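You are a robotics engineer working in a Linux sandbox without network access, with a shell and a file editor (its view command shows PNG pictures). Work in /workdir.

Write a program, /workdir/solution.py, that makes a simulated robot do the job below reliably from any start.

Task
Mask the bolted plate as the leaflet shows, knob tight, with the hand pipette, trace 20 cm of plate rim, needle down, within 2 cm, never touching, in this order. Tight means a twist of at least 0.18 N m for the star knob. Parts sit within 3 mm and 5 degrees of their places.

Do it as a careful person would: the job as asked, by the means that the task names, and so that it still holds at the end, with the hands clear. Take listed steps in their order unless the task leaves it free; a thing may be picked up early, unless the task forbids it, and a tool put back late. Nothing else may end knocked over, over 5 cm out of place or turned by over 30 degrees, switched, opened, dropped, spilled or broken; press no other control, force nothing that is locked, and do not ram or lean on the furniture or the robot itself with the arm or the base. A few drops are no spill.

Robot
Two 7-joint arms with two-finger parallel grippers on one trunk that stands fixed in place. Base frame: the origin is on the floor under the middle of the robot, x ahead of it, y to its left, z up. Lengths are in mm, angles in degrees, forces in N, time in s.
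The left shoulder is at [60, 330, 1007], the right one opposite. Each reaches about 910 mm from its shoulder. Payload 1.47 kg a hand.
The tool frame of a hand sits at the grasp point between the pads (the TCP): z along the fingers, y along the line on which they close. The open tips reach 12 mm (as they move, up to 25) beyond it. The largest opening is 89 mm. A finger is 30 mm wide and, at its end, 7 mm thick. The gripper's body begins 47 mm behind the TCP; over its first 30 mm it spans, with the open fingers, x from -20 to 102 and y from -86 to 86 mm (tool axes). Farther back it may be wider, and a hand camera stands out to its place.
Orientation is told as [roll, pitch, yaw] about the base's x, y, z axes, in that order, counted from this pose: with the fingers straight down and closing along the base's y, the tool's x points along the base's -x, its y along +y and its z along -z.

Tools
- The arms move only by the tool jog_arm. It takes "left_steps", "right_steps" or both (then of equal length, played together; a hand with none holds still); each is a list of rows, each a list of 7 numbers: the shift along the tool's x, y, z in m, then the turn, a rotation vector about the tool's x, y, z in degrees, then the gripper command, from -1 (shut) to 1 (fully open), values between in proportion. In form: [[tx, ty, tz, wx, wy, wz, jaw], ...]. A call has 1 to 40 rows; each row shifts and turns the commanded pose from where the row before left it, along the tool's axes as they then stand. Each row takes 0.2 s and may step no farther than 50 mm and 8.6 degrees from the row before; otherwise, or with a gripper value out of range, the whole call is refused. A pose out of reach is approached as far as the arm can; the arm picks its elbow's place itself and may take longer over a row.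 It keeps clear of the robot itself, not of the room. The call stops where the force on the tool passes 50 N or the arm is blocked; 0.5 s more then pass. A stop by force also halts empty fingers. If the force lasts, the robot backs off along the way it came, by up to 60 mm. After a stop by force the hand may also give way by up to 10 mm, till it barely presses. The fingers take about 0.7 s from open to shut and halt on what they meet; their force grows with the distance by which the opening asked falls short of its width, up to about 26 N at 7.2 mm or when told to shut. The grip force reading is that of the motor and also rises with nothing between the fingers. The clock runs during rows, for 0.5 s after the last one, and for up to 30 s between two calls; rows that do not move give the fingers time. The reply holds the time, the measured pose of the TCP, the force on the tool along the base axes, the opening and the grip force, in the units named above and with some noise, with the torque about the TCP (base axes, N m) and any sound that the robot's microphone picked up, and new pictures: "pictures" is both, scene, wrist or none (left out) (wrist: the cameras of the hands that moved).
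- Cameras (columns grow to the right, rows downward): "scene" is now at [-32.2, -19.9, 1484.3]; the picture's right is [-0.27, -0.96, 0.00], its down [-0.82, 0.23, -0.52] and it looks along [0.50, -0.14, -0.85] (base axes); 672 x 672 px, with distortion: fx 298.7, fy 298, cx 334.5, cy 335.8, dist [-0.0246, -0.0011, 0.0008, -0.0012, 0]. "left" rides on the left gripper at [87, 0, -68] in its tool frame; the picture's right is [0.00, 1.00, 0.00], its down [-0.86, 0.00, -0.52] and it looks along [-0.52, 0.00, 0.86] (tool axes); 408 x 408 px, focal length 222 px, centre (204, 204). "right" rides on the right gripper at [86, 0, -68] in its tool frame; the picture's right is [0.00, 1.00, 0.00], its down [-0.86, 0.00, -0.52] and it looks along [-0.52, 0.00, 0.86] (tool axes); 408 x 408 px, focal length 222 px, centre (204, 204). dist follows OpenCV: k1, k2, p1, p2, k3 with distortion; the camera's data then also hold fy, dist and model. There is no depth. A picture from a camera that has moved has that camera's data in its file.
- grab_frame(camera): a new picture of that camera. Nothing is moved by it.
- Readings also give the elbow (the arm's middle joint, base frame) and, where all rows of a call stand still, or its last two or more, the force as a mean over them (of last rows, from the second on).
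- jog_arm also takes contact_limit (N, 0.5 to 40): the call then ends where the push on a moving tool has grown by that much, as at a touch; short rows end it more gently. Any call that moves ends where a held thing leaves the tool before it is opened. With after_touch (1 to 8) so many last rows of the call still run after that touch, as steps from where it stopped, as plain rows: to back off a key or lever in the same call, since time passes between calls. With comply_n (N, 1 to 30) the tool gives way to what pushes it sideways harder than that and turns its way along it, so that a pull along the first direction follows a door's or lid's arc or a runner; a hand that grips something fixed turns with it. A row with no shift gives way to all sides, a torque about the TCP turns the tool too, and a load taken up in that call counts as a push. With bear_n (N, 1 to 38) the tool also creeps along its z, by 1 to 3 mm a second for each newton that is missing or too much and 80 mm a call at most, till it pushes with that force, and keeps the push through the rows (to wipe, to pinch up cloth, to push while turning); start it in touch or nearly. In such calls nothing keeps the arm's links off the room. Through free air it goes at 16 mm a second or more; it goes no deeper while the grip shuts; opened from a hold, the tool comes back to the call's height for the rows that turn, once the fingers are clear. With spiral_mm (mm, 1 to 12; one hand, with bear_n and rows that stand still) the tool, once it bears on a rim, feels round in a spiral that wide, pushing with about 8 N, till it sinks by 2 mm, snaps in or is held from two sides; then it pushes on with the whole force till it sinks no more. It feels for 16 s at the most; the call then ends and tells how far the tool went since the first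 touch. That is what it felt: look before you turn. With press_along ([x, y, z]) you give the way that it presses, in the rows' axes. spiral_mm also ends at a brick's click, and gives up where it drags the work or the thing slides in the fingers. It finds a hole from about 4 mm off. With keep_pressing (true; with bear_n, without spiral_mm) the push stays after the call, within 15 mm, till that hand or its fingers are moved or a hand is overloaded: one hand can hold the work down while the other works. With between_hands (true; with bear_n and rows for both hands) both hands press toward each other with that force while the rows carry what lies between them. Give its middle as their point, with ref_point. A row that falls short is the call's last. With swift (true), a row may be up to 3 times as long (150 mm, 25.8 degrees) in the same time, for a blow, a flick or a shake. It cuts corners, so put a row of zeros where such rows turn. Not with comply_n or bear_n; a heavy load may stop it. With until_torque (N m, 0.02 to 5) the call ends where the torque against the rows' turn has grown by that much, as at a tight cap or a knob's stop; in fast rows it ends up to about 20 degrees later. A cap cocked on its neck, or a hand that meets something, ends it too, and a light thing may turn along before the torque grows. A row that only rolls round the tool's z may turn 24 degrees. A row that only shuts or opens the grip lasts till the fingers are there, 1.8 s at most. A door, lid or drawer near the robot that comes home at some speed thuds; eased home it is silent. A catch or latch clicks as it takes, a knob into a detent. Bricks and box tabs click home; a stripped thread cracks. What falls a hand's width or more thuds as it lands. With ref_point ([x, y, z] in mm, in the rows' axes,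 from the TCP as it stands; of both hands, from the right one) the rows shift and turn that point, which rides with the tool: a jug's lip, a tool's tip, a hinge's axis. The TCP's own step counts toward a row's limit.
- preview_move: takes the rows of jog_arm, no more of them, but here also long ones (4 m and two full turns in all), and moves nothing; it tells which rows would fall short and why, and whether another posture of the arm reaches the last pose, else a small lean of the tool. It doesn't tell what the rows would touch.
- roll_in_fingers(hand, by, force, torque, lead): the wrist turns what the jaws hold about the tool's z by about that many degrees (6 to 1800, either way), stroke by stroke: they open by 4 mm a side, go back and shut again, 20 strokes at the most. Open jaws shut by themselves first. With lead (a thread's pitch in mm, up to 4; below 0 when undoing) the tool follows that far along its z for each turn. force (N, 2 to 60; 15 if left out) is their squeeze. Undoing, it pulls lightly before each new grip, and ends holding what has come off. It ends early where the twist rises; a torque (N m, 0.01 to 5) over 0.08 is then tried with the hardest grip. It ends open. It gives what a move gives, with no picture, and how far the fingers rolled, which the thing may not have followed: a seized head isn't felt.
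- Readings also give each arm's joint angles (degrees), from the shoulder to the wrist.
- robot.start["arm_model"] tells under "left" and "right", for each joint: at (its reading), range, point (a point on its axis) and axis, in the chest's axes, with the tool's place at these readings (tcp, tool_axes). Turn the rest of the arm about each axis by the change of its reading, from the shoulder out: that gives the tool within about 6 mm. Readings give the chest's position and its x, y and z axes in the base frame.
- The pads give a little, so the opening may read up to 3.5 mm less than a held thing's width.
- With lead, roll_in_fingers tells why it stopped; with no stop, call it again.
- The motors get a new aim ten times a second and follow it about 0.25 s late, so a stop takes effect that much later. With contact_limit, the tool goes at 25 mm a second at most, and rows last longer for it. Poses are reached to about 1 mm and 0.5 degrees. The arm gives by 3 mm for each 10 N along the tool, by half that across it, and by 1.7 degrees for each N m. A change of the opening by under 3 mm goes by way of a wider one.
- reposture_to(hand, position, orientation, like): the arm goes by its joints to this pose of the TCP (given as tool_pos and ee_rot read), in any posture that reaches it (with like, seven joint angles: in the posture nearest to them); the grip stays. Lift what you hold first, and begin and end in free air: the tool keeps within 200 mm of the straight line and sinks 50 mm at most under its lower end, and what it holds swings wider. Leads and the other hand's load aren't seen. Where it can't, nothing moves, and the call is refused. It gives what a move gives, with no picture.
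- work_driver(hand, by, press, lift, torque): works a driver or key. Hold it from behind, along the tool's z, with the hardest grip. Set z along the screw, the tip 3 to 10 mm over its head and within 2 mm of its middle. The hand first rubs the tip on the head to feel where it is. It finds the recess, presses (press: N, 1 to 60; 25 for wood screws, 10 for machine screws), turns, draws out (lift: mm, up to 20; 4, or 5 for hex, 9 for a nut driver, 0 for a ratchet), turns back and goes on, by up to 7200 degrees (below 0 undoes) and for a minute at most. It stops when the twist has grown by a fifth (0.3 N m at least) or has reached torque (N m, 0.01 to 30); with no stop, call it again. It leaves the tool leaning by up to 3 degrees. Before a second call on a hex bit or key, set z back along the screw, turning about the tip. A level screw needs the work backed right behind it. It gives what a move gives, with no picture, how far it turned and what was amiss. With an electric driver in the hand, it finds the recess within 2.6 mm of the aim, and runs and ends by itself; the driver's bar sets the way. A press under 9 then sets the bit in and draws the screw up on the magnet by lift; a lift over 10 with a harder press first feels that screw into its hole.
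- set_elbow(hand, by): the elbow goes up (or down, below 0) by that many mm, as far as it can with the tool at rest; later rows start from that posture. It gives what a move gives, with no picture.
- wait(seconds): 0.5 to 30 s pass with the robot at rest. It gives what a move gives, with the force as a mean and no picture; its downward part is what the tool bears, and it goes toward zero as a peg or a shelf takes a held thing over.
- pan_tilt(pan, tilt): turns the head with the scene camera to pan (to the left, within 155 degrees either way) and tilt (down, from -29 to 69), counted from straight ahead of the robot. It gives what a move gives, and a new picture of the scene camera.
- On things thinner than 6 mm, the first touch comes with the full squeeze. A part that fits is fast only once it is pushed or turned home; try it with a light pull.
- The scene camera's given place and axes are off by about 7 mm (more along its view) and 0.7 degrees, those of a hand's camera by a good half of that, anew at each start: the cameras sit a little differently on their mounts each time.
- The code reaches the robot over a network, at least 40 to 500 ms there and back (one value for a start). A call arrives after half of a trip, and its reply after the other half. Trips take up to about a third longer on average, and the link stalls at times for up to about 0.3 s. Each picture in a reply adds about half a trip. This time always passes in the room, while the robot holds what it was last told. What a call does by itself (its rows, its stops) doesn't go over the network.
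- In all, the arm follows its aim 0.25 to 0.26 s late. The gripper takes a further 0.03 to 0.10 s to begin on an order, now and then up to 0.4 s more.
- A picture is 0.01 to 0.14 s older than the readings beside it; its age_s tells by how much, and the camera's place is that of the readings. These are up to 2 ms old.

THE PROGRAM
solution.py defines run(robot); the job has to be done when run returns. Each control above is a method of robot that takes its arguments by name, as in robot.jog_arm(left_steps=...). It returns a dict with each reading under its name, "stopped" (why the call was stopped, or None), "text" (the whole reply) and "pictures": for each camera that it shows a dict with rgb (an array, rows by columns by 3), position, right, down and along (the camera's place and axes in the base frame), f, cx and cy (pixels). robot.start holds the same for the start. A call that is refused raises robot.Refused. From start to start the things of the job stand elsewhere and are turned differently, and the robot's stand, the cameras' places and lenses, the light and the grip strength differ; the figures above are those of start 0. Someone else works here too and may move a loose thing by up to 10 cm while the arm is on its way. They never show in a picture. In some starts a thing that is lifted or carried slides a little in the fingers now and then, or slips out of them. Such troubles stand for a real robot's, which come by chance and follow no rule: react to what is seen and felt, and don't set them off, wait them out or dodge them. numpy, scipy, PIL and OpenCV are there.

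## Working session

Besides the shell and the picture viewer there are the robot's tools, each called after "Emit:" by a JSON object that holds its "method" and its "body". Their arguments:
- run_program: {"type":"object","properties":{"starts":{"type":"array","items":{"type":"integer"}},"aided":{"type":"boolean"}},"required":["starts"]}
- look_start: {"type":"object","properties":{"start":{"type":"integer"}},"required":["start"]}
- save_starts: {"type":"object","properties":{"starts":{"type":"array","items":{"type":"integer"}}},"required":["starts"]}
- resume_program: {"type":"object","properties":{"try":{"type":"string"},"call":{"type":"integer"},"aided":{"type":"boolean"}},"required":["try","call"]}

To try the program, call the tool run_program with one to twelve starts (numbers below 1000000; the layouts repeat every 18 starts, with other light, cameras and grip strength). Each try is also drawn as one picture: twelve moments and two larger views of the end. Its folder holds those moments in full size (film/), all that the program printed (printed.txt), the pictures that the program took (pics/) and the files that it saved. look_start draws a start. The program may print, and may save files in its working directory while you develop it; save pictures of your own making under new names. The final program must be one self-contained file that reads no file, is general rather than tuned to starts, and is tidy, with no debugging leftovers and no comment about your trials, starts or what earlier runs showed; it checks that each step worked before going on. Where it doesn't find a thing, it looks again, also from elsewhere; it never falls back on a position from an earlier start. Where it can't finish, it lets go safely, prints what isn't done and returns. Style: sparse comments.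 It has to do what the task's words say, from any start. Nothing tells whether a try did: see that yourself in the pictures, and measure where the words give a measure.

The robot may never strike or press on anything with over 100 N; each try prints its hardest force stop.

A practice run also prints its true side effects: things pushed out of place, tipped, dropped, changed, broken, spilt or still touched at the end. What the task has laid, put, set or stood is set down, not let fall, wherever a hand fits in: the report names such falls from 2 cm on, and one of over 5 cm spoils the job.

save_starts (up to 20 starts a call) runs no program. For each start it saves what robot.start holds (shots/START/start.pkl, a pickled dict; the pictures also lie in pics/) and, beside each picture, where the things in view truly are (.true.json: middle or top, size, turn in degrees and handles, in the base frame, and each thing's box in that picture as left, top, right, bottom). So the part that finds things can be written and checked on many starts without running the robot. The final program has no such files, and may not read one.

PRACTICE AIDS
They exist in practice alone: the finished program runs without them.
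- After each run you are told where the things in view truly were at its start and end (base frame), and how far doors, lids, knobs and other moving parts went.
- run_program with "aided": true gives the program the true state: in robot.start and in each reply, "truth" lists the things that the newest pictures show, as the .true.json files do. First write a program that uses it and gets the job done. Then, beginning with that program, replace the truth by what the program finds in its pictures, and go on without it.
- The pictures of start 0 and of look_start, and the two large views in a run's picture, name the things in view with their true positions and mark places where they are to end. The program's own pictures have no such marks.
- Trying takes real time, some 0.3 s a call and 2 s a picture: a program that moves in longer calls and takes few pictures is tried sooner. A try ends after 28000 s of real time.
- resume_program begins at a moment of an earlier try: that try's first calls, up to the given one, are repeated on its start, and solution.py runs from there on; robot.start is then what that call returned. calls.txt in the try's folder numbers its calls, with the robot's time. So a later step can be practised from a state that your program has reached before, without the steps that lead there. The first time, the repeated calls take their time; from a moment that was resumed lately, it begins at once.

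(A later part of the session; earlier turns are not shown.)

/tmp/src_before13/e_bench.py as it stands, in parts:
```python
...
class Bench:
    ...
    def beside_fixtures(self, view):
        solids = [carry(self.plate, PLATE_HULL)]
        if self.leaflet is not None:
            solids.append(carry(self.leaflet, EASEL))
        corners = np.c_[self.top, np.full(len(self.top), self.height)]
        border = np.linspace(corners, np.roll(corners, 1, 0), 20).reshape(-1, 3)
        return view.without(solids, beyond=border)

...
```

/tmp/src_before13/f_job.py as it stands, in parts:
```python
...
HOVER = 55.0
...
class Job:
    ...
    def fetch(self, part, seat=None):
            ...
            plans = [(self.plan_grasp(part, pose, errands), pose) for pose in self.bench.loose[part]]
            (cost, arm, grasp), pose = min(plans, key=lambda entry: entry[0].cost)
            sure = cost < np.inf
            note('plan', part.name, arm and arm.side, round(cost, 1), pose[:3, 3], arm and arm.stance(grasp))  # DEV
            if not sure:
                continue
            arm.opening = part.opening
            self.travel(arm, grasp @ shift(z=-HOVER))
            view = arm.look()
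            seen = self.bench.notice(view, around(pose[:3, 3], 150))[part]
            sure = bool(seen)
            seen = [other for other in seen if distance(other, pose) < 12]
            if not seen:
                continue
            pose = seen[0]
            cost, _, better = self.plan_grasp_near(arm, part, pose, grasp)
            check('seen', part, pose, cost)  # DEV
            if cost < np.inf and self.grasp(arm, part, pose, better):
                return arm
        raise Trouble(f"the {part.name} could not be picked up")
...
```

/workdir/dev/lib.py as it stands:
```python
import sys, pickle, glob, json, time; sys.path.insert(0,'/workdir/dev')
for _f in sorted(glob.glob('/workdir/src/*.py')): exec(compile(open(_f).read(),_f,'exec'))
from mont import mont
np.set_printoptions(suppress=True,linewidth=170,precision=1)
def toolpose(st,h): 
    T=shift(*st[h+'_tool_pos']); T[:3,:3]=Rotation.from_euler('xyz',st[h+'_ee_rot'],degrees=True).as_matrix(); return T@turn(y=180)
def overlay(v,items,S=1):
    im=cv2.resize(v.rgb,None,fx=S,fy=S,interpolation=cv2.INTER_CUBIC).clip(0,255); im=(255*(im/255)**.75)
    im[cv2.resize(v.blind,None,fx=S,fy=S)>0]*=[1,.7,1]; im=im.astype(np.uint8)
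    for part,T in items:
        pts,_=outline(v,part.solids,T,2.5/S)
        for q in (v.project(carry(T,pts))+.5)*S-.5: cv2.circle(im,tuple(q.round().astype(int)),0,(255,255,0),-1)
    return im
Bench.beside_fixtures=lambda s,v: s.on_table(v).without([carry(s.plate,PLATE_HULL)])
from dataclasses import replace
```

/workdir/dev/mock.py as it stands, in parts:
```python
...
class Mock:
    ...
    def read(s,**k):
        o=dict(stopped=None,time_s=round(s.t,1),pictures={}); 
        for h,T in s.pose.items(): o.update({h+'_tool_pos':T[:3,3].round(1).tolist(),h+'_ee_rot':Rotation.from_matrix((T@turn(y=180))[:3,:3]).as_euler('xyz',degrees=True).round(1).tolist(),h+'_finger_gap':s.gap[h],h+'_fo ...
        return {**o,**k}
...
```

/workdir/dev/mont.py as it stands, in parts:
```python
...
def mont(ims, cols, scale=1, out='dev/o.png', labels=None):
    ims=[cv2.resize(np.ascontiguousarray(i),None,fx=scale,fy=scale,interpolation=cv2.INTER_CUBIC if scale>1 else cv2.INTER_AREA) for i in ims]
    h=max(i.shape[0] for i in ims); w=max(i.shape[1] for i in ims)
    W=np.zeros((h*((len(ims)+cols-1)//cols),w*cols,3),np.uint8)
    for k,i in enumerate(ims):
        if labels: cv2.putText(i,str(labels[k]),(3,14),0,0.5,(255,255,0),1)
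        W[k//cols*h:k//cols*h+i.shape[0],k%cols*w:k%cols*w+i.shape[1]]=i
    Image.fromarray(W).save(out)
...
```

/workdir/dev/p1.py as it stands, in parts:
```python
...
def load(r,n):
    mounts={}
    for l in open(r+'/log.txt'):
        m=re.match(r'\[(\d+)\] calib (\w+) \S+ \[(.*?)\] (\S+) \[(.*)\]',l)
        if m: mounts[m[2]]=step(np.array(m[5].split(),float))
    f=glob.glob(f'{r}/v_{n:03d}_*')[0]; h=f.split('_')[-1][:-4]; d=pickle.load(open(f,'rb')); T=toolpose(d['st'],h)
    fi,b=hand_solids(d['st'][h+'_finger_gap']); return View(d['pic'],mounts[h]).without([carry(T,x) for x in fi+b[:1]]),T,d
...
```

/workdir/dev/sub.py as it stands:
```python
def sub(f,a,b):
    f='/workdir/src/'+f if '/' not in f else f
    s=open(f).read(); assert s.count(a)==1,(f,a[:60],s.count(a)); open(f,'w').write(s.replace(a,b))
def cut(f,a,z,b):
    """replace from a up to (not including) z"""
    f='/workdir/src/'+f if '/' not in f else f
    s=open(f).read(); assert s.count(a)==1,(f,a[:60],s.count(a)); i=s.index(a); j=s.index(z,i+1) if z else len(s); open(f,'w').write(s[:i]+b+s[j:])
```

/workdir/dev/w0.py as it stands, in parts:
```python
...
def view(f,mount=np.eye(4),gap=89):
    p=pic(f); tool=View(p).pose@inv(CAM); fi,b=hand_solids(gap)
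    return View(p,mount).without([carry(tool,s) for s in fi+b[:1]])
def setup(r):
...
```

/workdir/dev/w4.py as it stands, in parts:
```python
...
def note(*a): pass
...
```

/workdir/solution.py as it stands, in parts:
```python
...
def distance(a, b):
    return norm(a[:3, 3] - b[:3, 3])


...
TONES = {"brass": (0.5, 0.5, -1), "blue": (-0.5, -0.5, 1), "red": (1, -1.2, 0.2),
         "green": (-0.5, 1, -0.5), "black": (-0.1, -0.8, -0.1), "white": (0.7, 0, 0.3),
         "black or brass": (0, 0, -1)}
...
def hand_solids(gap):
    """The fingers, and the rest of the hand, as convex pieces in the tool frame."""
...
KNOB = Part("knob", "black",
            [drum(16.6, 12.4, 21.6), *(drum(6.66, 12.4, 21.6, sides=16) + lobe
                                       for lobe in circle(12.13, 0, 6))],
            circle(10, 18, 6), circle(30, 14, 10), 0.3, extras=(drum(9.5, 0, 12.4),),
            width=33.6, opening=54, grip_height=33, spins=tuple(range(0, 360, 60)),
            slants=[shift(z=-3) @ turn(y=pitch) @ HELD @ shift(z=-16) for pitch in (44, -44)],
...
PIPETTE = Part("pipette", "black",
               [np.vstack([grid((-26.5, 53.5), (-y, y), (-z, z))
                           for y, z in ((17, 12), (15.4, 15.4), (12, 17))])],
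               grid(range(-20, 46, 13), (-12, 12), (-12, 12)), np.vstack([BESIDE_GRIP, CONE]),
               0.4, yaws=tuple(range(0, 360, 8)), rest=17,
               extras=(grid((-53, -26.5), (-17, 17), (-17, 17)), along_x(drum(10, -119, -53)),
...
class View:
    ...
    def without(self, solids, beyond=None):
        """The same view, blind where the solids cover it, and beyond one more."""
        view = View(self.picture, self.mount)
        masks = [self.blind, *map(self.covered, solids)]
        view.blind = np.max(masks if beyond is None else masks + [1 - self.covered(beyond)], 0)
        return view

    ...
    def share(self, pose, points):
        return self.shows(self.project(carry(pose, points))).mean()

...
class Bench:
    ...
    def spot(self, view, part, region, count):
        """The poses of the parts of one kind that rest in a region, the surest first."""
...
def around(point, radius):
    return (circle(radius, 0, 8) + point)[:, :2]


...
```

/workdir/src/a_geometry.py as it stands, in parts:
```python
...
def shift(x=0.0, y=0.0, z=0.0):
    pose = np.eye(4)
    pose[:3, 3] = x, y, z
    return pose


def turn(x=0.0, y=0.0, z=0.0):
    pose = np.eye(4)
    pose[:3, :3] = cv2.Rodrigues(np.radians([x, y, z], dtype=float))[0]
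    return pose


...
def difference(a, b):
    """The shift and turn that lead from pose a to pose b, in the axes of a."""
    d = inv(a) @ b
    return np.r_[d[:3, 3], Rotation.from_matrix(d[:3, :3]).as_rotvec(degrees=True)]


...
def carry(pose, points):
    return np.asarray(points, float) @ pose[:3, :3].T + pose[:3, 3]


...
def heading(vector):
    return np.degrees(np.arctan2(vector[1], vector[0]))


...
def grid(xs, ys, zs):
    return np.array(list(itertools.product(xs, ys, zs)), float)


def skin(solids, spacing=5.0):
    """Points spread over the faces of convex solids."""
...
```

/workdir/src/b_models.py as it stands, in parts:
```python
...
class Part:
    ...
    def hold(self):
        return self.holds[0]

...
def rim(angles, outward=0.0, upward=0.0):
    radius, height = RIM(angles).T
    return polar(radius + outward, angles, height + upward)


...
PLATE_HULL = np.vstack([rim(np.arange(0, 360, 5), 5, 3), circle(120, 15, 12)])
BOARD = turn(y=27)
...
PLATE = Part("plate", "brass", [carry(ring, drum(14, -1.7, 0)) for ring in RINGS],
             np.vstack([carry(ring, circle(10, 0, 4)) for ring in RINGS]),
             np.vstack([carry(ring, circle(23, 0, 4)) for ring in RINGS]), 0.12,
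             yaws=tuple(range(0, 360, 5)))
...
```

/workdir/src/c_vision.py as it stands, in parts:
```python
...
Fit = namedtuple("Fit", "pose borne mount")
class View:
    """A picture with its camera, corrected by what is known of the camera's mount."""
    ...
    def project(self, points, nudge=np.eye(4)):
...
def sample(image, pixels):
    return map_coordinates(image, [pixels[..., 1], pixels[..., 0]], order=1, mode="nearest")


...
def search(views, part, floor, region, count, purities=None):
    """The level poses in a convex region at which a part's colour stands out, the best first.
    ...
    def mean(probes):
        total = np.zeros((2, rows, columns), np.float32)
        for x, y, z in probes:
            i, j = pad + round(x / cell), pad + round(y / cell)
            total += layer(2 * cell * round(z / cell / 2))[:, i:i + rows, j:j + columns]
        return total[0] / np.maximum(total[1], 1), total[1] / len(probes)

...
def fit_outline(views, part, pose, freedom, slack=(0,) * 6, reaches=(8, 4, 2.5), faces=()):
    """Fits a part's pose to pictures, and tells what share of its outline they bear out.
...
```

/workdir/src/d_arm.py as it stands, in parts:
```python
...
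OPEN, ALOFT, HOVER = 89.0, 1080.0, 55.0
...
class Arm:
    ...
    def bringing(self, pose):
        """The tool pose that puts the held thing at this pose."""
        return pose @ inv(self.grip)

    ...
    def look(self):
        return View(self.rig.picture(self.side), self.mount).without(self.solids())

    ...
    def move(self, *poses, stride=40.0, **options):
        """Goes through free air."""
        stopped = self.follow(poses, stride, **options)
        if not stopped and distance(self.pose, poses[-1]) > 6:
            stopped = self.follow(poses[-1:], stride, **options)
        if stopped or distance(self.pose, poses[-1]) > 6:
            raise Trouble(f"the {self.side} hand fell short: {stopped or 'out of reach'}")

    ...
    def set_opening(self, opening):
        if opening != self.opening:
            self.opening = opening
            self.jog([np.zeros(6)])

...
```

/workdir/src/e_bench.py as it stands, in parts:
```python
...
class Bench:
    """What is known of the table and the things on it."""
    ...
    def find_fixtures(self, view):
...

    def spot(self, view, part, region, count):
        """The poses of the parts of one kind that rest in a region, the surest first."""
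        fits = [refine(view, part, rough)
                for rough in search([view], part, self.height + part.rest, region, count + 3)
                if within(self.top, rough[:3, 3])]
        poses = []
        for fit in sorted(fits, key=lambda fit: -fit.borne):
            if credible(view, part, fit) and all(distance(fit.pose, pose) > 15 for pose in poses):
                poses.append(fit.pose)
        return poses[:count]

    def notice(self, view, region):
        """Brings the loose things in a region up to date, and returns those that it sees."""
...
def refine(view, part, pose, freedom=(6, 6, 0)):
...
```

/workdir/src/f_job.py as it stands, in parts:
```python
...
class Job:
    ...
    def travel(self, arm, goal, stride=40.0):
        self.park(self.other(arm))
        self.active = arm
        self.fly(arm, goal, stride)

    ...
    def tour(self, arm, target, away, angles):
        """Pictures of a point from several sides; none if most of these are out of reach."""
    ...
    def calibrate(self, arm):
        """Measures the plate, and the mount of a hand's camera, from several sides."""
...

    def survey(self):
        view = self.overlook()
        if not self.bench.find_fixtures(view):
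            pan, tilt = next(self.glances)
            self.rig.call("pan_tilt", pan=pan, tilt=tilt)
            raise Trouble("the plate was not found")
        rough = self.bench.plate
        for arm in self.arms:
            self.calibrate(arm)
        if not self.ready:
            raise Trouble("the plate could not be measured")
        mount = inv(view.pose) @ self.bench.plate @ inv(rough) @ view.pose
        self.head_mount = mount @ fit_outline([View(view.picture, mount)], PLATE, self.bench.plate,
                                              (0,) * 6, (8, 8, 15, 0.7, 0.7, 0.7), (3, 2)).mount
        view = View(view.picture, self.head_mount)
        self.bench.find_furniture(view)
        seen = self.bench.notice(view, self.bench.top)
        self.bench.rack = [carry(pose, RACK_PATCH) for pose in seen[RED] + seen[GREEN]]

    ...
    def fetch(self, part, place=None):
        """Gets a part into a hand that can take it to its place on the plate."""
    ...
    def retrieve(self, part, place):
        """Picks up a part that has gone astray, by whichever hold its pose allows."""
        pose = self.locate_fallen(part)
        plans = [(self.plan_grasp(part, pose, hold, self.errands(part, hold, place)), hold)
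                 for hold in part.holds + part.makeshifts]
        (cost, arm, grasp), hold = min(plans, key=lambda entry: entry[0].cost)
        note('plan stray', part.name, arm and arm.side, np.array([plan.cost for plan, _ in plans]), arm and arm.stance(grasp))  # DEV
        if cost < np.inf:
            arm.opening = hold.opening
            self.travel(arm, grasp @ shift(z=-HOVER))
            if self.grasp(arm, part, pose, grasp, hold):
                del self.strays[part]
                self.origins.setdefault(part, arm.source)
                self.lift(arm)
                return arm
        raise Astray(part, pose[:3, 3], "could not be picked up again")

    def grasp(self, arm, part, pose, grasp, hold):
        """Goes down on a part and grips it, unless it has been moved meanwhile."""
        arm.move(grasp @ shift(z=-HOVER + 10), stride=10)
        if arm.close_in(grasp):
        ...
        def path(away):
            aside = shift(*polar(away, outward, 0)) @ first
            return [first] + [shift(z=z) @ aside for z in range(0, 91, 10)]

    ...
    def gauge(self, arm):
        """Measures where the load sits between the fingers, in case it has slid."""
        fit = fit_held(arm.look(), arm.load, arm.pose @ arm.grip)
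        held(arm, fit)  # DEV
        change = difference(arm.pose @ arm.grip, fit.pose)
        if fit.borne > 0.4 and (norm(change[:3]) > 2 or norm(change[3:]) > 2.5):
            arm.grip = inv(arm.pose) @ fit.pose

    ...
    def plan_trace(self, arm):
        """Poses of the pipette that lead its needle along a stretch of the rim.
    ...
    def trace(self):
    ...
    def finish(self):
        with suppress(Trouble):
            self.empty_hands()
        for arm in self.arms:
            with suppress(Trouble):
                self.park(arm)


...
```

View /workdir/runs/029_start409/film.png

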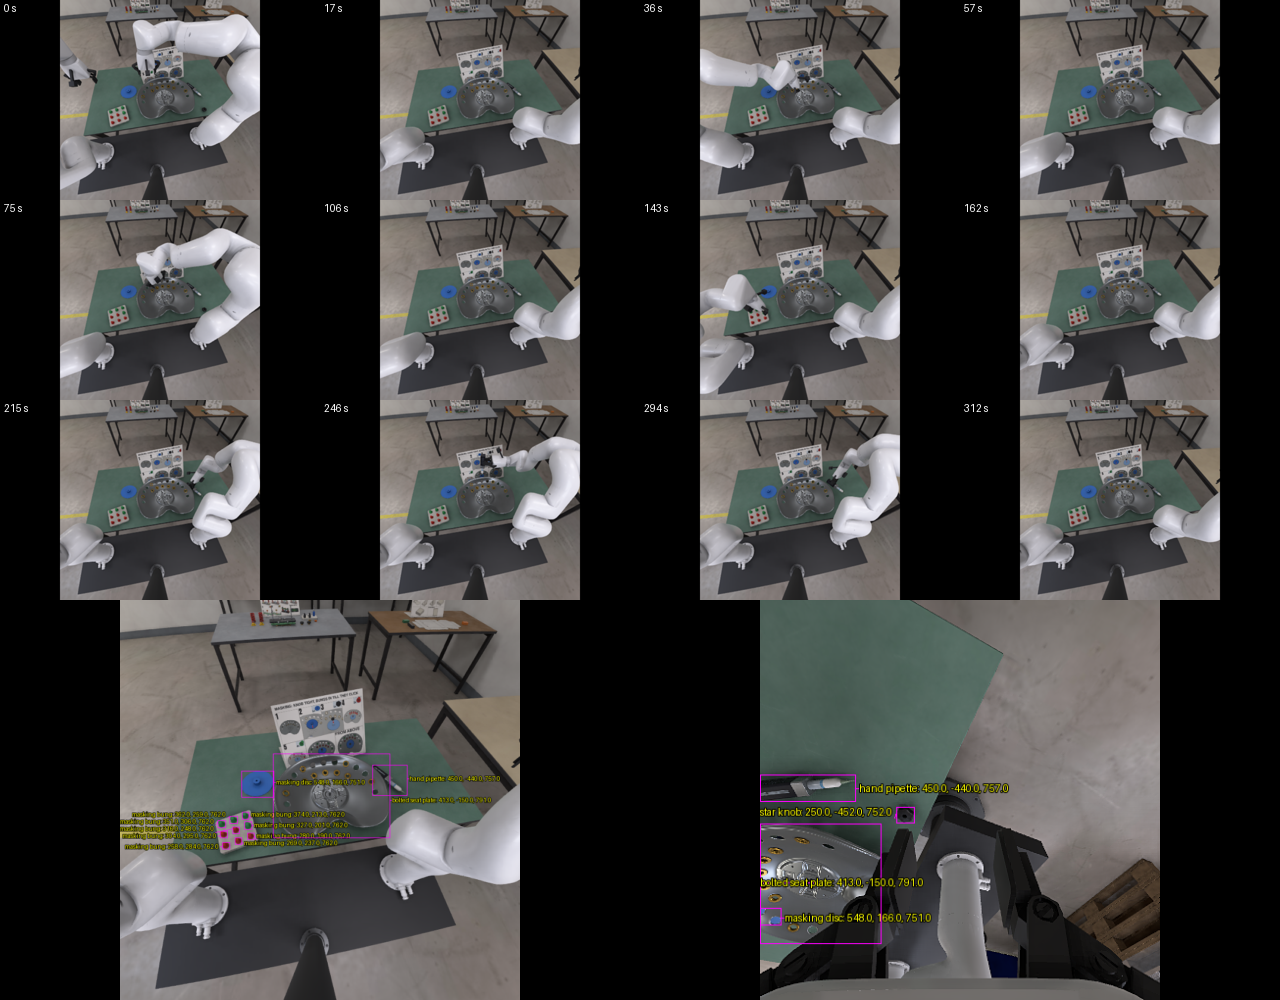

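```bash
cd /workdir && cat dev/kin.py | head -30; cat > dev/w6.py <<'E'
exec(open('/workdir/dev/w0.py').read())
d=pickle.load(open('shots/13/start.pkl','rb')); A=d['arm_model']
print({k:(np.round(v,1).tolist() if k!='x' else v) for k,v in A['right'].items()})
def fk(h,q):
    m=A[h]; T=np.eye(4); pts=[]; axes=[]
    for at,p,a,x in zip(m['at'],m['point'],m['axis'],q):
        pts.append(carry(T,p)); axes.append(T[:3,:3]@a)
        T=T@shift(*p)@turn(*np.array(a)*(x-at))@shift(*-np.array(p))
    return np.array(pts+[carry(T,m['tcp'])])+d['chest position'],np.array(axes)
import re
for r in sorted(glob.glob('runs/02[3-9]*')):
    fs=sorted(glob.glob(r+'/v_*.pkl'))
    if not fs: continue
    L=None
    for f in fs[:8]:
        for x in pickle.load(open(f,'rb')).get('truth') or []:
            if 'leaflet' in x['name'] and L is None: L=shift(*x['centre'][:2],740)@turn(z=x['yaw']+90)@shift(x=-96); size=x['size']
    if L is None: continue
    tree=cKDTree(carry(L,skin([np.vstack([carry(BOARD,grid([0],(-210,210),(0,297))),grid([190],(-210,210),[0])])],5)))
    best=(999,)
    for l in open(r+'/log.txt'):
        m=re.match(r"\w+ ([lr]) \d+ .*?t (\S+) (\[.*?\]) (\[.*?\]) F (\[.*?\]) gap (\S+) q (\[.*?\])",l)
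        if not m: continue
        P,ax=fk({'l':'left','r':'right'}[m[1]],eval(m[7])); D=tree.query(P)[0]
        fore=tree.query(np.linspace(P[3],P[5],20))[0].min()
        if min(D[5],D[6],fore)<best[0]: best=(min(D[5],D[6],fore).round(),m[2],D[4:7].round(),fore.round(),P[5].round(),ax[5].round(2).tolist())
    print(r[5:],best)
print(size)
E
python3 dev/w6.py
```

```text
import sys; sys.path.insert(0,'dev')
from base import *
import glob
np.set_printoptions(suppress=True,linewidth=150,precision=2)
d=pickle.load(open('shots/0/start.pkl','rb'))
def fk(m,q):
    R=np.eye(3); t=np.zeros(3); P=[];A=[]
    for i in range(7):
        a=R@np.array(m['axis'][i]); a/=np.linalg.norm(a); p=R@np.array(m['point'][i])+t; P.append(p);A.append(a)
        Ri=Rot.from_rotvec(a*np.radians(q[i]-m['at'][i])).as_matrix()
        R=Ri@R; t=Ri@(t-p)+p
    return R@m['tcp']+t, R@np.array(m['tool_axes']).T, np.array(P),np.array(A)
for h in ('left','right'):
    m=d['arm_model'][h]
    print(h); 
    for a in fk(m,np.zeros(7)): print(a)
for f in sorted(glob.glob('runs/003_start0/v_*.pkl'))[::3]:
    v=pickle.load(open(f,'rb')); h='left' if '_b' in f else 'right'; st=v['st']
    p,R,P,A=fk(d['arm_model'][h],st[h+'_joint angles'])
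    print(p+[0,0,1007]-st[h+'_tool_pos'], np.degrees(Rot.from_matrix(R@rot(st[h+'_ee_rot']).T).as_rotvec()))Traceback (most recent call last):
  File "/workdir/dev/w6.py", line 3, in <module>
    print({k:(np.round(v,1).tolist() if k!='x' else v) for k,v in A['right'].items()})
              ~~~~~~~~^^^^^
    return _wrapfunc(a, 'round', decimals=decimals, out=out)
    return _wrapit(obj, method, *args, **kwds)
    result = getattr(arr, method)(*args, **kwds)
numpy._core._exceptions._UFuncOutputCastingError: Cannot cast ufunc 'multiply' output from dtype('float64') to dtype('bool') with casting rule 'same_kind'
```

```bash
cd /workdir && sed -i "s/^print({k:.*/print(A['right'])/" dev/w6.py && python3 dev/w6.py
```

```text
{'at': [27.57, 3.3, 8.28, 90.76, -0.48, 85.97, -144.12], 'range': [[-175.0, 175.0], [-116.0, 118.0], [-175.0, 175.0], [-3.0, 181.0], [-175.0, 175.0], [-95.0, 178.0], [-175.0, 175.0]], 'point': [[60.0, -330.0, 0.0], [60.0, -330.0, 0.0], [75.0, -322.2, 292.5], [117.4, -291.5, 289.5], [399.1, -88.6, 342.8], [399.1, -88.6, 342.8], [460.7, -44.1, 245.8]], 'axis': [[0.0, 0.0, 1.0], [-0.4628, 0.8865, 0.0], [0.051, 0.0266, 0.9983], [-0.5854, 0.8107, 0.0083], [0.8084, 0.5845, -0.0703], [-0.5859, 0.8104, 0.0], [0.0001, 0.0001, -1.0]], 'slides': [False, False, False, False, False, False, False], 'tcp': [460.7, -44.1, 96.0], 'tool_axes': [[-1.0, 0.0001, -0.0001], [0.0001, 1.0, 0.0001], [0.0001, 0.0001, -1.0]]}
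023_start311 (np.float64(220.0), '41.7', array([302., 302., 220.]), np.float64(302.0), array([ 525.,  -15., 1144.]), [0.42, 0.84, -0.35])
023_start313 (np.float64(193.0), '402.4', array([301., 301., 193.]), np.float64(301.0), array([ 426.,  255., 1021.]), [0.43, 0.9, 0.0])
023_start314 (np.float64(225.0), '37.3', array([306., 306., 225.]), np.float64(306.0), array([ 539.,  -13., 1149.]), [0.56, 0.75, -0.36])
023_start315 (np.float64(147.0), '73.2', array([246., 246., 147.]), np.float64(246.0), array([ 467., -278., 1153.]), [0.14, 0.93, 0.33])
023_start321 (np.float64(131.0), '554.7', array([224., 224., 131.]), np.float64(224.0), array([ 510.,  -50., 1131.]), [-0.82, 0.56, -0.12])
023_start322 (np.float64(221.0), '301.9', array([279., 279., 221.]), np.float64(279.0), array([ 496., -185., 1096.]), [-0.45, 0.86, 0.25])
024_start323 (np.float64(166.0), '73.9', array([257., 257., 166.]), np.float64(257.0), array([ 465., -280., 1147.]), [0.13, 0.94, 0.32])
024_start324 (np.float64(172.0), '36.8', array([263., 263., 172.]), np.float64(263.0), array([ 525.,  -15., 1144.]), [0.42, 0.84, -0.35])
024_start327 (np.float64(183.0), '131.3', array([286., 286., 183.]), np.float64(286.0), array([ 630.,  231., 1013.]), [0.43, 0.9, 0.0])
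025_start312 (np.float64(174.0), '37.3', array([258., 258., 174.]), np.float64(258.0), array([ 548.,  -23., 1148.]), [0.57, 0.74, -0.37])
025_start314 (np.float64(221.0), '37.5', array([301., 301., 221.]), np.float64(301.0), array([ 541.,   -9., 1141.]), [0.54, 0.76, -0.37])
025_start315 (np.float64(148.0), '73.1', array([245., 245., 148.]), np.float64(245.0), array([ 465., -278., 1148.]), [0.14, 0.93, 0.33])
025_start316 (np.float64(245.0), '73.8', array([344., 344., 245.]), np.float64(344.0), array([ 463., -282., 1153.]), [0.04, 0.94, 0.34])
025_start325 (np.float64(137.0), '296.3', array([208., 208., 137.]), np.float64(208.0), array([ 587., -419., 1028.]), [0.35, 0.94, 0.02])
025_start326 (np.float64(197.0), '35.7', array([284., 284., 197.]), np.float64(284.0), array([ 510.,  -10., 1147.]), [0.42, 0.84, -0.35])
027_start401 (np.float64(137.0), '757.1', array([165., 165., 137.]), np.float64(165.0), array([ 608., -252., 1030.]), [0.6, 0.26, 0.76])
027_start407 (np.float64(123.0), '748.0', array([160., 160., 123.]), np.float64(160.0), array([ 632., -297., 1030.]), [0.56, 0.24, 0.79])
027_start409 (np.float64(90.0), '876.0', array([150., 150.,  90.]), np.float64(150.0), array([ 613., -320., 1031.]), [0.53, 0.18, 0.83])
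028_start101 (np.float64(124.0), '763.2', array([154., 154., 124.]), np.float64(154.0), array([ 637., -264., 1027.]), [0.52, 0.28, 0.8])
028_start407 (np.float64(127.0), '780.8', array([134., 134., 127.]), np.float64(134.0), array([ 650., -213., 1013.]), [0.44, 0.33, 0.84])
028_start409 (np.float64(57.0), '923.4', array([93., 93., 57.]), np.float64(93.0), array([ 665., -292., 1016.]), [0.38, 0.21, 0.9])
028_start414 (np.float64(83.0), '837.4', array([155., 155.,  83.]), np.float64(155.0), array([ 612., -243., 1023.]), [0.55, 0.26, 0.8])
028_start417 (np.float64(181.0), '126.1', array([285., 285., 181.]), np.float64(285.0), array([ 634.,  230., 1021.]), [0.41, 0.91, 0.01])
028_start418 (np.float64(105.0), '723.1', array([155., 155., 105.]), np.float64(155.0), array([ 560., -478., 1041.]), [0.66, -0.06, 0.75])
029_start402 (np.float64(113.0), '240.1', array([170., 170., 113.]), np.float64(170.0), array([ 562., -290., 1040.]), [0.66, 0.11, 0.75])
029_start405 (np.float64(135.0), '174.3', array([175., 175., 135.]), np.float64(175.0), array([ 499., -208., 1035.]), [0.77, 0.09, 0.64])
029_start407 (np.float64(104.0), '255.2', array([118., 118., 104.]), np.float64(118.0), array([ 670., -270., 1015.]), [0.33, 0.22, 0.92])
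029_start409 (np.float64(70.0), '277.4', array([95., 95., 70.]), np.float64(95.0), array([ 652., -214., 1024.]), [0.38, 0.3, 0.88])
029_start414 (np.float64(86.0), '177.4', array([163., 163.,  86.]), np.float64(163.0), array([ 608., -250., 1024.]), [0.59, 0.25, 0.77])
029_start418 (np.float64(104.0), '151.1', array([197., 197., 104.]), np.float64(197.0), array([ 510., -563., 1051.]), [0.58, -0.19, 0.79])
[420.0, 193.0, 265.0]
```

```bash
cd /workdir && grep -h -i 'leaflet' runs/02[89]*/log.txt | head -14 | cut -c1-200; cat > dev/w7.py <<'E'
exec(open('/workdir/dev/w0.py').read())
r='runs/029_start409'
d=pickle.load(open(r+'/v_000_scene.pkl','rb')); B=Bench(); v=View(d['pic']); B.find_fixtures(v)
print(B.plate[:3,3],B.leaflet[:3,3],heading(B.leaflet[:,0]))
L=shift(705,-176,740)@turn(z=10)@shift(x=-96); print(L[:3,3])
im=cv2.resize(d['pic']['rgb'],None,fx=3,fy=3,interpolation=cv2.INTER_CUBIC)
for T,c in ((B.leaflet,(255,0,0)),(L,(255,255,0))):
    p=v.project(carry(T@BOARD,[(0,-210,0),(0,210,0),(0,210,297),(0,-210,297)])); cv2.polylines(im,[((p+.5)*3).round().astype(np.int32)],True,c,1)
mont([im[300:1300,500:1600]],1,1)
E
python3 dev/w7.py
```

```text
[ 418.9 -135.   740. ] [ 631.  -164.9  740. ] 4.0
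[ 610.5 -192.7  740. ]
```

View /workdir/dev/o.png

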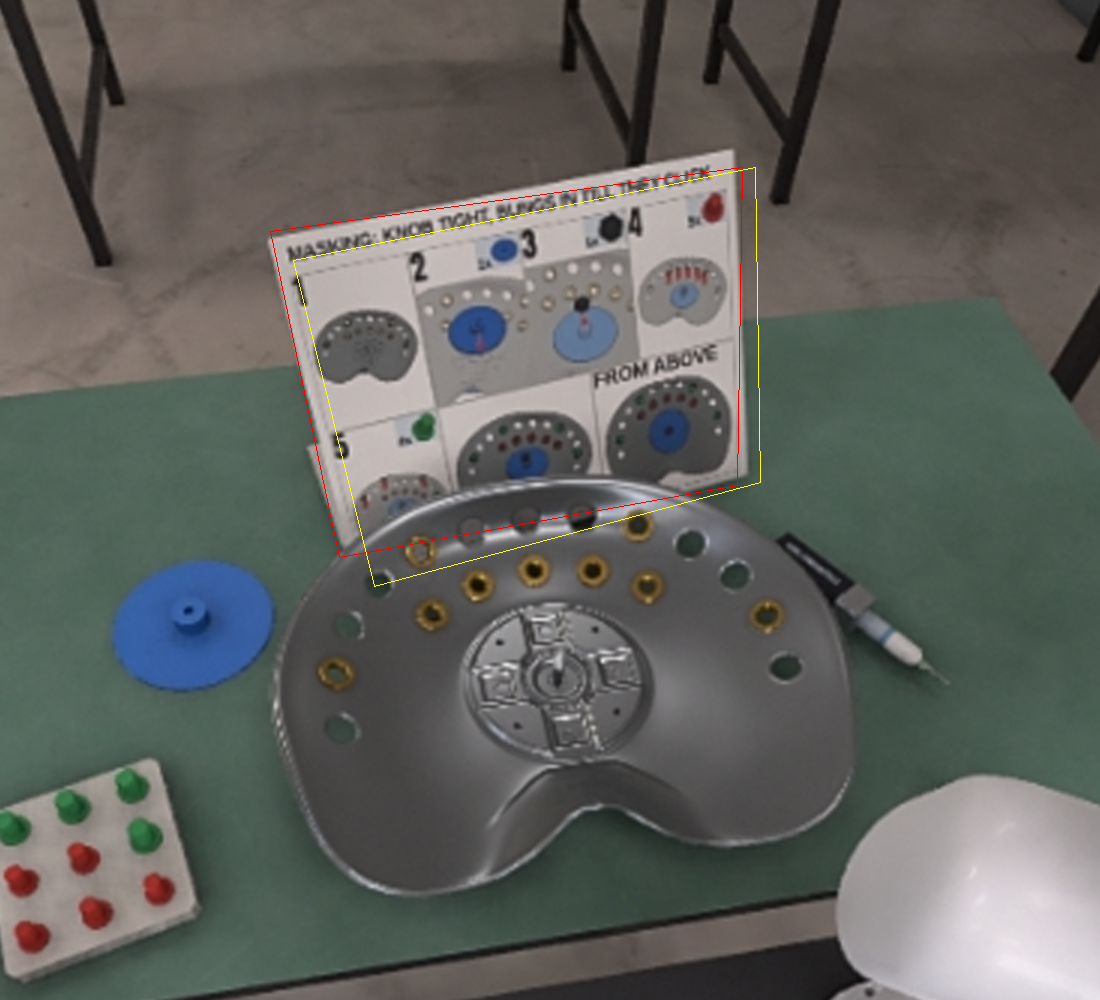

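```bash
cd /workdir && cat > dev/w8.py <<'E'
exec(open('/workdir/dev/w0.py').read())
TR={}
for n in range(18):
    for f in glob.glob(f'shots/{n}/pics/*.true.json'):
        for t in json.load(open(f))['things']: TR.setdefault(n,{}).setdefault(t['name'],t)
TR[3].setdefault('leaflet',None)
def one(r):
    B,M=setup(r); n=int(r.split('start')[1])%18; t=TR[n].get('leaflet')
    pickle.dump((B.plate,B.leaflet,B.top,M),open('/tmp/setup_'+r[5:],'wb'))
    s=f"{r[5:]} L{n} plate {B.plate[:3,3]} found { {p.name[:3]:len(v) for p,v in B.loose.items()} } "
    if t and B.leaflet is not None:
        L=shift(*t['centre'][:2],740)@turn(z=t['yaw']+90)@shift(x=-96); s+=f"leaflet err {difference(L,B.leaflet)[[0,1,5]]}"
    else: s+=str(B.leaflet is not None and B.leaflet[:3,3])
    return s
from multiprocessing import Pool
with Pool(2) as P:
    for s in P.imap(one,sorted(glob.glob('runs/026*')+glob.glob('runs/030*'))): print(s,flush=True)
E
time python3 dev/w8.py
```

```text
026_start401 L5 plate [ 413.8 -150.6  739.5] found {'dis': 1, 'pip': 1, 'kno': 1, 'red': 5, 'gre': 4} leaflet err [10.6  0.  -1. ]
026_start402 L6 plate [ 413.5 -149.7  739.6] found {'dis': 1, 'pip': 0, 'kno': 1, 'red': 5, 'gre': 4} leaflet err [18.4 -0.3  2. ]
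026_start403 L7 plate [ 413.5 -149.8  739.6] found {'dis': 1, 'pip': 1, 'kno': 1, 'red': 5, 'gre': 4} leaflet err [7.4 0.4 2. ]
026_start404 L8 plate [ 413.9 -149.5  739.5] found {'dis': 1, 'pip': 1, 'kno': 1, 'red': 5, 'gre': 4} leaflet err [15.7  1.  -1. ]
026_start405 L9 plate [ 414.1 -150.3  739.2] found {'dis': 1, 'pip': 1, 'kno': 1, 'red': 5, 'gre': 4} leaflet err [19.3  3.6  0. ]
026_start406 L10 plate [ 413.7 -150.1  739.5] found {'dis': 1, 'pip': 1, 'kno': 1, 'red': 5, 'gre': 4} leaflet err [17.7  1.6  0. ]
026_start407 L11 plate [ 414.2 -150.4  739.7] found {'dis': 1, 'pip': 0, 'kno': 1, 'red': 5, 'gre': 4} [ 669.8 -113.6  739.7]
026_start408 L12 plate [ 413.7 -150.4  739.9] found {'dis': 0, 'pip': 1, 'kno': 1, 'red': 5, 'gre': 4} [670.2  29.9 739.9]
026_start409 L13 plate [ 413.9 -150.9  739.6] found {'dis': 1, 'pip': 0, 'kno': 0, 'red': 5, 'gre': 4} leaflet err [16.4  4.2 -2. ]
026_start410 L14 plate [ 413.8 -150.6  739.5] found {'dis': 1, 'pip': 1, 'kno': 1, 'red': 5, 'gre': 4} leaflet err [ 6.8 -8.8  4. ]
026_start411 L15 plate [ 413.  -150.5  739.4] found {'dis': 1, 'pip': 1, 'kno': 1, 'red': 5, 'gre': 4} leaflet err [18.5  6.2 -2. ]
026_start412 L16 plate [ 413.3 -150.5  739.7] found {'dis': 1, 'pip': 1, 'kno': 1, 'red': 5, 'gre': 4} [ 645.5 -156.1  739.7]
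030_start504 L0 plate [ 413.8 -149.8  739.4] found {'dis': 1, 'pip': 1, 'kno': 1, 'red': 5, 'gre': 4} leaflet err [11.1 -5.5  4. ]
030_start505 L1 plate [ 413.6 -149.6  739.4] found {'dis': 1, 'pip': 1, 'kno': 1, 'red': 5, 'gre': 4} leaflet err [9.8 2.5 0. ]
030_start506 L2 plate [ 414.  -150.7  739.6] found {'dis': 1, 'pip': 1, 'kno': 1, 'red': 5, 'gre': 4} leaflet err [11.8 -5.5  4. ]
030_start507 L3 plate [ 563.2 -100.2  739.6] found {'dis': 1, 'pip': 1, 'kno': 1, 'red': 5, 'gre': 4} [834.   94.5 739.6]
030_start508 L4 plate [ 464.  -300.   739.3] found {'dis': 1, 'pip': 1, 'kno': 1, 'red': 5, 'gre': 4} leaflet err [15.4  2.2  0. ]
030_start509 L5 plate [ 413.7 -150.7  739.7] found {'dis': 1, 'pip': 1, 'kno': 1, 'red': 5, 'gre': 4} leaflet err [ 4.2 -0.7 -1. ]
030_start510 L6 plate [ 413.4 -150.3  740.5] found {'dis': 1, 'pip': 0, 'kno': 1, 'red': 5, 'gre': 4} leaflet err [11.1 -2.6  2. ]
030_start511 L7 plate [ 412.9 -150.3  739.6] found {'dis': 1, 'pip': 1, 'kno': 1, 'red': 5, 'gre': 4} leaflet err [ 6.4 -7.3  2. ]
030_start512 L8 plate [ 413.9 -150.1  739.6] found {'dis': 1, 'pip': 1, 'kno': 1, 'red': 5, 'gre': 4} leaflet err [15.6 -3.1  3. ]
030_start513 L9 plate [ 412.6 -150.3  739.6] found {'dis': 1, 'pip': 1, 'kno': 1, 'red': 5, 'gre': 4} leaflet err [12.3  0.6  0. ]
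030_start514 L10 plate [ 413.3 -150.4  739.5] found {'dis': 1, 'pip': 1, 'kno': 1, 'red': 5, 'gre': 4} leaflet err [11.2 -1.6  0. ]
030_start515 L11 plate [ 413.5 -149.7  739.5] found {'dis': 1, 'pip': 0, 'kno': 1, 'red': 5, 'gre': 4} [ 676.4 -112.9  739.5]
real	4m55.387s
user	8m53.093s
sys	0m7.895s
```

```bash
cd /workdir && cp solution.py dev/final_030.py && cat > dev/w9.py <<'E'
exec(open('/workdir/dev/w0.py').read())
def mk(kind):
    def purity(self, colour):
        if colour != "black" or self.blind.all():
            return np.log(self.rgb + 12) @ np.array(TONES[colour], np.float32)
        d = -np.log(self.rgb.max(-1) + 12); d = d - np.median(d[self.blind == 0])
        if kind=='old': return np.clip(d,-.4,.7)
        if kind=='clip': return np.clip(d,-.4,1.1)
        g=cv2.blur(self.purity('green'),(3,3))
        return (np.clip(d,-.4,.7)*np.interp(g,(.05,.13),(1,.4))).astype(np.float32)
    return purity
KINDS=('old','clip','green')
def one(r):
    fs=sorted(glob.glob(r+'/v_*.pkl')); out=[]
    if not fs or 'scene' not in fs[0]: return out
    B=Bench(); View.purity=mk('old')
    if not B.find_fixtures(View(pickle.load(open(fs[0],'rb'))['pic'])): return out
    n=int(r.split('start')[1])%18; rough=B.plate; true=shift(*{3:(563.2,-100.2),4:(463.8,-300)}.get(n,(413.6,-150.2)),739.6)
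    cnt={KNOB:0,PIPETTE:0}
    for f in fs:
        d=pickle.load(open(f,'rb')); c=f.split('_')[-1][:-4]; v=View(d['pic']); B.plate=rough if c=='scene' else true
        if c!='scene':
            fi,b=hand_solids(d['st'][c+'_finger_gap']); T=toolpose(d['st'],c); v=v.without([carry(T,s) for s in fi+b[:1]])
        v2=None
        for part,z in ((KNOB,752),(PIPETTE,757)):
            t=[t for t in d.get('truth') or [] if part.name in t['name'] and abs(t['centre'][2]-z)<.6 and t['tilt']<3]
            if not t or cnt[part]>=3: continue
            P=shift(*t[0]['centre'][:2],740+part.rest)@turn(z=t[0]['yaw']+90)@shift(48.5*(part is PIPETTE))
            if c!='scene' and distance(v.pose,P)>330: continue
            v2=v2 or B.beside_fixtures(v)
            if v2.share(P,part.inside)<.75: continue
            cnt[part]+=1; row=[]
            for k in KINDS:
                View.purity=mk(k); got=B.spot(v2,part,B.top if c=='scene' else around(P[:3,3],200),1)
                row.append('miss' if not got else 'ok' if distance(got[0],P)<(30 if c=='scene' else 14) else 'WRONG')
            out.append((part.name,c=='scene',f[5:],row))
    return out
from multiprocessing import Pool
from collections import Counter
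runs=sorted(glob.glob('runs/019*')+glob.glob('runs/020*')+glob.glob('runs/02[1289]*'))
with Pool(2) as P: R=sum(P.map(one,runs,1),[])
for nm in ('knob','pipette'):
    for sc in (True,False):
        print(nm,'scene' if sc else 'hand',[dict(Counter(x[3][i] for x in R if x[:2]==(nm,sc))) for i in range(3)])
for x in R:
    if len(set(x[3]))>1 or 'WRONG' in x[3]: print(x)
r='runs/030_start510'; B=Bench(); B.plate,B.leaflet,B.top,M=pickle.load(open('/tmp/setup_030_start510','rb'))
for n in ('124','134'):
    v=B.beside_fixtures(view(f'{r}/pics/{n}_right.png',M['right']))
    for k in KINDS:
        View.purity=mk(k); print(n,k,[p[:3,3] for p in B.spot(v,KNOB,around([280,-400,0],220),1)])
E
time timeout 570 python3 dev/w9.py
```

```text
real	9m30.020s
user	0m0.970s
sys	0m0.215s
```

```bash
cd /workdir && pkill -f w9.py; sed -i "s/^runs=.*/runs=sorted(glob.glob('runs\/020*')+glob.glob('runs\/02[28]*'))/; s/^with Pool(2) as P: R=.*/R=[]\nwith Pool(2) as P:\n    for o in P.imap(one,runs): R+=o; print(len(R),end=' ',flush=True)/" dev/w9.py && (nohup python3 dev/w9.py > /tmp/w9.txt 2>&1 &) ; grep -n -B3 -A14 'def calibrate' src/f_job.py; grep -n -A38 'def pick' src/f_job.py; grep -n -A18 'def grasp' src/f_job.py;  grep -n -A22 'def trace' src/f_job.py; grep -n -A12 'def tour' src/f_job.py
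```

```text
96-            views.append(arm.look())
97-        return views
98-
99:    def calibrate(self, arm):
100-        """Measures the plate, and the mount of a hand's camera, from several sides."""
101-        views = self.tour(arm, carry(self.bench.plate, [70, 0, 45]), 135,
102-                          ((-110, 0, 0), (-50, -25, 0), (0, 0, 22), (50, 0, -22), (110, 0, 0)))
103-        if not views:
104-            return
105-        region = around(self.bench.plate[:3, 3], 70)
106-        for plate in search(views[:1], PLATE, self.bench.height, region, 2):
107-            fit = fit_outline(views, PLATE, plate, (10, 10, 3, 0, 0, 4), (4, 4, 4, 0.5, 0.5, 0.5),
108-                              reaches=(12, 8, 5, 3, 2))
109-            note('calib', arm.side, round(fit.borne, 2), fit.pose[:3, 3], round(heading(fit.pose[:, 0]), 2), difference(np.eye(4), fit.mount))  # DEV
110-            if fit.borne > 0.6:
111-                arm.mount = arm.mount @ fit.mount
112-                arm.plate = self.bench.plate = fit.pose
113-                return
255:    def pick(self, part, place):
256-        """Picks up a part that rests as it should."""
257-        sure = part.colour != "black"
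258-        for _ in range(5):
259-            if not (sure and self.bench.loose[part]):
260-                self.locate(part)
261-            plans = []
262-            for hold in part.holds:
263-                if all(plan.cost > DETOUR for plan, _, _ in plans):
264-                    errands = self.errands(part, hold, place)
265-                    plans += [(self.plan_grasp(part, pose, hold, errands), pose, hold)
266-                              for pose in self.bench.loose[part]]
267-            (cost, arm, grasp), pose, hold = min(plans, key=lambda entry: entry[0].cost)
268-            sure = cost < np.inf
269-            note('plan', part.name, arm and arm.side, round(cost, 1), pose[:3, 3], arm and arm.stance(grasp))  # DEV
270-            if not sure:
271-                continue
272-            arm.opening = part.opening
273-            self.travel(arm, grasp @ shift(z=-HOVER))
274-            seen = self.bench.notice(arm.look(), around(pose[:3, 3], 150))[part]
275-            sure = bool(seen)
276-            seen = [other for other in seen if distance(other, pose) < 12]
277-            if not seen:
278-                continue
279-            pose = seen[0]
280-            planned = heading((inv(pose) @ grasp)[:, 0])
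281-            spin = min(part.spins, key=lambda spin: abs(wrap(spin - planned)))
282-            cost, _, grasp = self.plan_grasp(part, pose, hold, {arm: 0}, [spin])
283-            check('seen', part, pose, cost)  # DEV
284-            if cost < np.inf and self.grasp(arm, part, pose, grasp, hold):
285-                self.origins[part] = pose
286-                self.lift(arm)
287-                return arm
288-        raise Astray(part, pose[:3, 3], "could not be picked up")
289-
290-    def retrieve(self, part, place):
291-        """Picks up a part that has gone astray, by whichever hold its pose allows."""
292-        pose = self.locate_fallen(part)
293-        plans = [(self.plan_grasp(part, pose, hold, self.errands(part, hold, place)), hold)
307:    def grasp(self, arm, part, pose, grasp, hold):
308-        """Goes down on a part and grips it, unless it has been moved meanwhile."""
309-        arm.move(grasp @ shift(z=-HOVER + 10), stride=10)
310-        if arm.close_in(grasp):
311-            freedom = (6, 6, 0) if pose[2, 2] > 0.95 else (0.3, 0.3, 0.3)
312-            fit = refine(arm.look(), part, pose, freedom)
313-            miss = (inv(arm.pose) @ fit.pose)[:3, 3] - hold.grip[:3, 3]
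314-            check('close', part, fit.pose, 100 * fit.borne, *miss)  # DEV
315-            hold = hold._replace(grip=shift(miss[0], 0, miss[2]) @ hold.grip)
316-            if fit.borne > 0.4 and norm(miss[:2]) < 4 and arm.clutch(part, hold):
317-                arm.source = arm.pose @ arm.grip
318-                self.bench.forget(part, pose[:3, 3])
319-                return True
320-        note('grasp failed', arm.gap)  # DEV
321-        arm.back_off()
322-        return False
323-
324-    def hand_over(self, giver):
325-        """Passes a part in a makeshift hold to the other hand, and returns the hand that has it."""
530:    def trace(self):
531-        arm = self.fetch(PIPETTE)
532-        self.gauge(arm)
533-        poses = self.plan_trace(arm)
534-        edge = carry(arm.plate, rim(np.arange(0, 360, 0.5)))
535-        self.travel(arm, arm.bringing(shift(z=40) @ poses[0]), 25)
536-        self.gauge(arm)
537-        farthest = 0.0
538-        for first in range(0, len(poses), 5):
539-            arm.move(*map(arm.bringing, poses[first:first + 5]), stride=10)
540-            self.gauge(arm)
541-            tip = carry(arm.pose @ arm.grip, NEEDLE_TIP)
542-            farthest = max(farthest, norm(edge - tip, axis=1).min())
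543-        arm.move(shift(z=45) @ arm.pose, stride=15)
544-        note('traced', farthest)  # DEV
545-        if farthest > 17:
546-            raise Trouble("the needle strayed from the rim")
547-
548-    def return_pipette(self):
549-        arm = self.fetch(PIPETTE)
550-        self.put_back(arm)
551-        fit = refine(arm.look(), PIPETTE, self.origins[PIPETTE])
552-        note('  left pipette', round(fit.borne, 2), (inv(self.origins[PIPETTE]) @ fit.pose)[:3, 3])  # DEV
88:    def tour(self, arm, target, away, angles):
89-        """Pictures of a point from several sides; none if most of these are out of reach."""
90-        stations = [self.viewpoint(arm, target, away, *angle) for angle in angles]
91-        stations = [pose for pose in stations if pose is not None]
92-        views = []
93-        for pose in stations if len(stations) > 0.6 * len(angles) else ():
94-            self.travel(arm, pose)
95-            arm.set_opening(OPEN)
96-            views.append(arm.look())
97-        return views
98-
99-    def calibrate(self, arm):
100-        """Measures the plate, and the mount of a hand's camera, from several sides."""
```

```bash
cd /workdir && cp -r src dev/src_030 && python3 - <<'E'
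import sys; sys.path.insert(0,'dev')
from sub import *
sub('f_job.py','''            self.travel(arm, pose)
            arm.set_opening(OPEN)
            views.append(arm.look())
        return views
''','''            with suppress(Trouble):
                self.travel(arm, pose)
                arm.set_opening(OPEN)
                views.append(arm.look())
        return views if len(views) > 0.6 * len(angles) else []
''')
cut('f_job.py','    def calibrate(self, arm):','    def survey(self)','''    def calibrate(self, arm):
        """Measures the plate, and the mount of a hand's camera, from several sides."""
        angles = (-110, 0, 0), (-50, -25, 0), (0, 0, 22), (50, 0, -22), (110, 0, 0)
        for away in (135, 175):
            views = self.tour(arm, carry(self.bench.plate, [70, 0, 45]), away, angles)
            if not views:
                continue
            region = around(self.bench.plate[:3, 3], 70)
            guesses = [self.bench.plate, *search(views, PLATE, self.bench.height, region, 2)]
            fit = max((fit_outline(views, PLATE, guess, (10, 10, 3, 0, 0, 4),
                                   (4, 4, 4, 0.5, 0.5, 0.5), reaches=(12, 8, 5, 3, 2))
                       for guess in guesses), key=lambda fit: fit.borne)
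            note('calib', arm.side, round(fit.borne, 2), fit.pose[:3, 3], round(heading(fit.pose[:, 0]), 2), difference(np.eye(4), fit.mount))  # DEV
            if fit.borne > 0.6:
                arm.mount = arm.mount @ fit.mount
                arm.plate = self.bench.plate = fit.pose
                return

''')
sub('f_job.py','for hold in part.holds:\n','for hold in part.holds + part.makeshifts:\n')
cut('f_job.py','            arm.opening = part.opening\n','            planned = heading','''            arm.opening = hold.opening
            self.travel(arm, grasp @ shift(z=-HOVER))
            view = arm.look()
            sure = not self.bench.hides(view, part, pose)
            if sure:
                seen = self.bench.notice(view, around(pose[:3, 3], 150))[part]
                sure = bool(seen)
                seen = [other for other in seen if distance(other, pose) < 12]
                if not seen:
                    continue
                pose = seen[0]
''')
sub('f_job.py','''            fit = refine(arm.look(), part, pose, freedom)
            miss =''','''            view = arm.look()
            hidden = self.bench.hides(view, part, pose)
            fit = Fit(pose, 1.0, None) if hidden else refine(view, part, pose, freedom)
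            miss =''')
sub('e_bench.py','''    def spot(self, view, part, region, count):''','''    def hides(self, view, part, pose):
        """Whether the plate is in the way of a part that lies on the table."""
        covered = view.covered(carry(self.plate, PLATE_HULL))
        return (carry(pose, part.cloud)[:, 2].min() < self.height + 10
                and sample(covered, view.project(carry(pose, part.inside))).mean() > 0.3)

    def spot(self, view, part, region, count):''')
cut('f_job.py','    def trace(self):','        farthest = 0.0','''    def trace(self):
        arm = self.fetch(PIPETTE)
        self.gauge(arm)
        poses, grip = self.plan_trace(arm), arm.grip

        def leading(pose):
            """The hand makes up for the pipette's slide and tip, but keeps its planned heading."""
            return arm.bringing(pose @ turn(x=difference(grip, arm.grip)[3]))

        edge = carry(arm.plate, rim(np.arange(0, 360, 0.5)))
        self.travel(arm, leading(shift(z=40) @ poses[0]), 25)
        self.gauge(arm)
''')
sub('f_job.py','arm.move(*map(arm.bringing, poses[first:first + 5]), stride=10)','arm.move(*map(leading, poses[first:first + 5]), stride=10)')
E
cat /tmp/w9.txt
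```

```text
(no output)
```

```bash
sleep 60; ps aux --sort=-%cpu | head -6 | cut -c1-160; cat /tmp/w9.txt
```

```text
USER       PID %CPU %MEM    VSZ   RSS TTY      STAT START   TIME COMMAND
root         1  0.7  0.3  68324 13960 ?        S<Ll Dec21   7:16 /process_api --firecracker-init --addr 0.0.0.0:2024 --max-ws-buffer-size 32768 --block-local-co
3 6 9 12 
```

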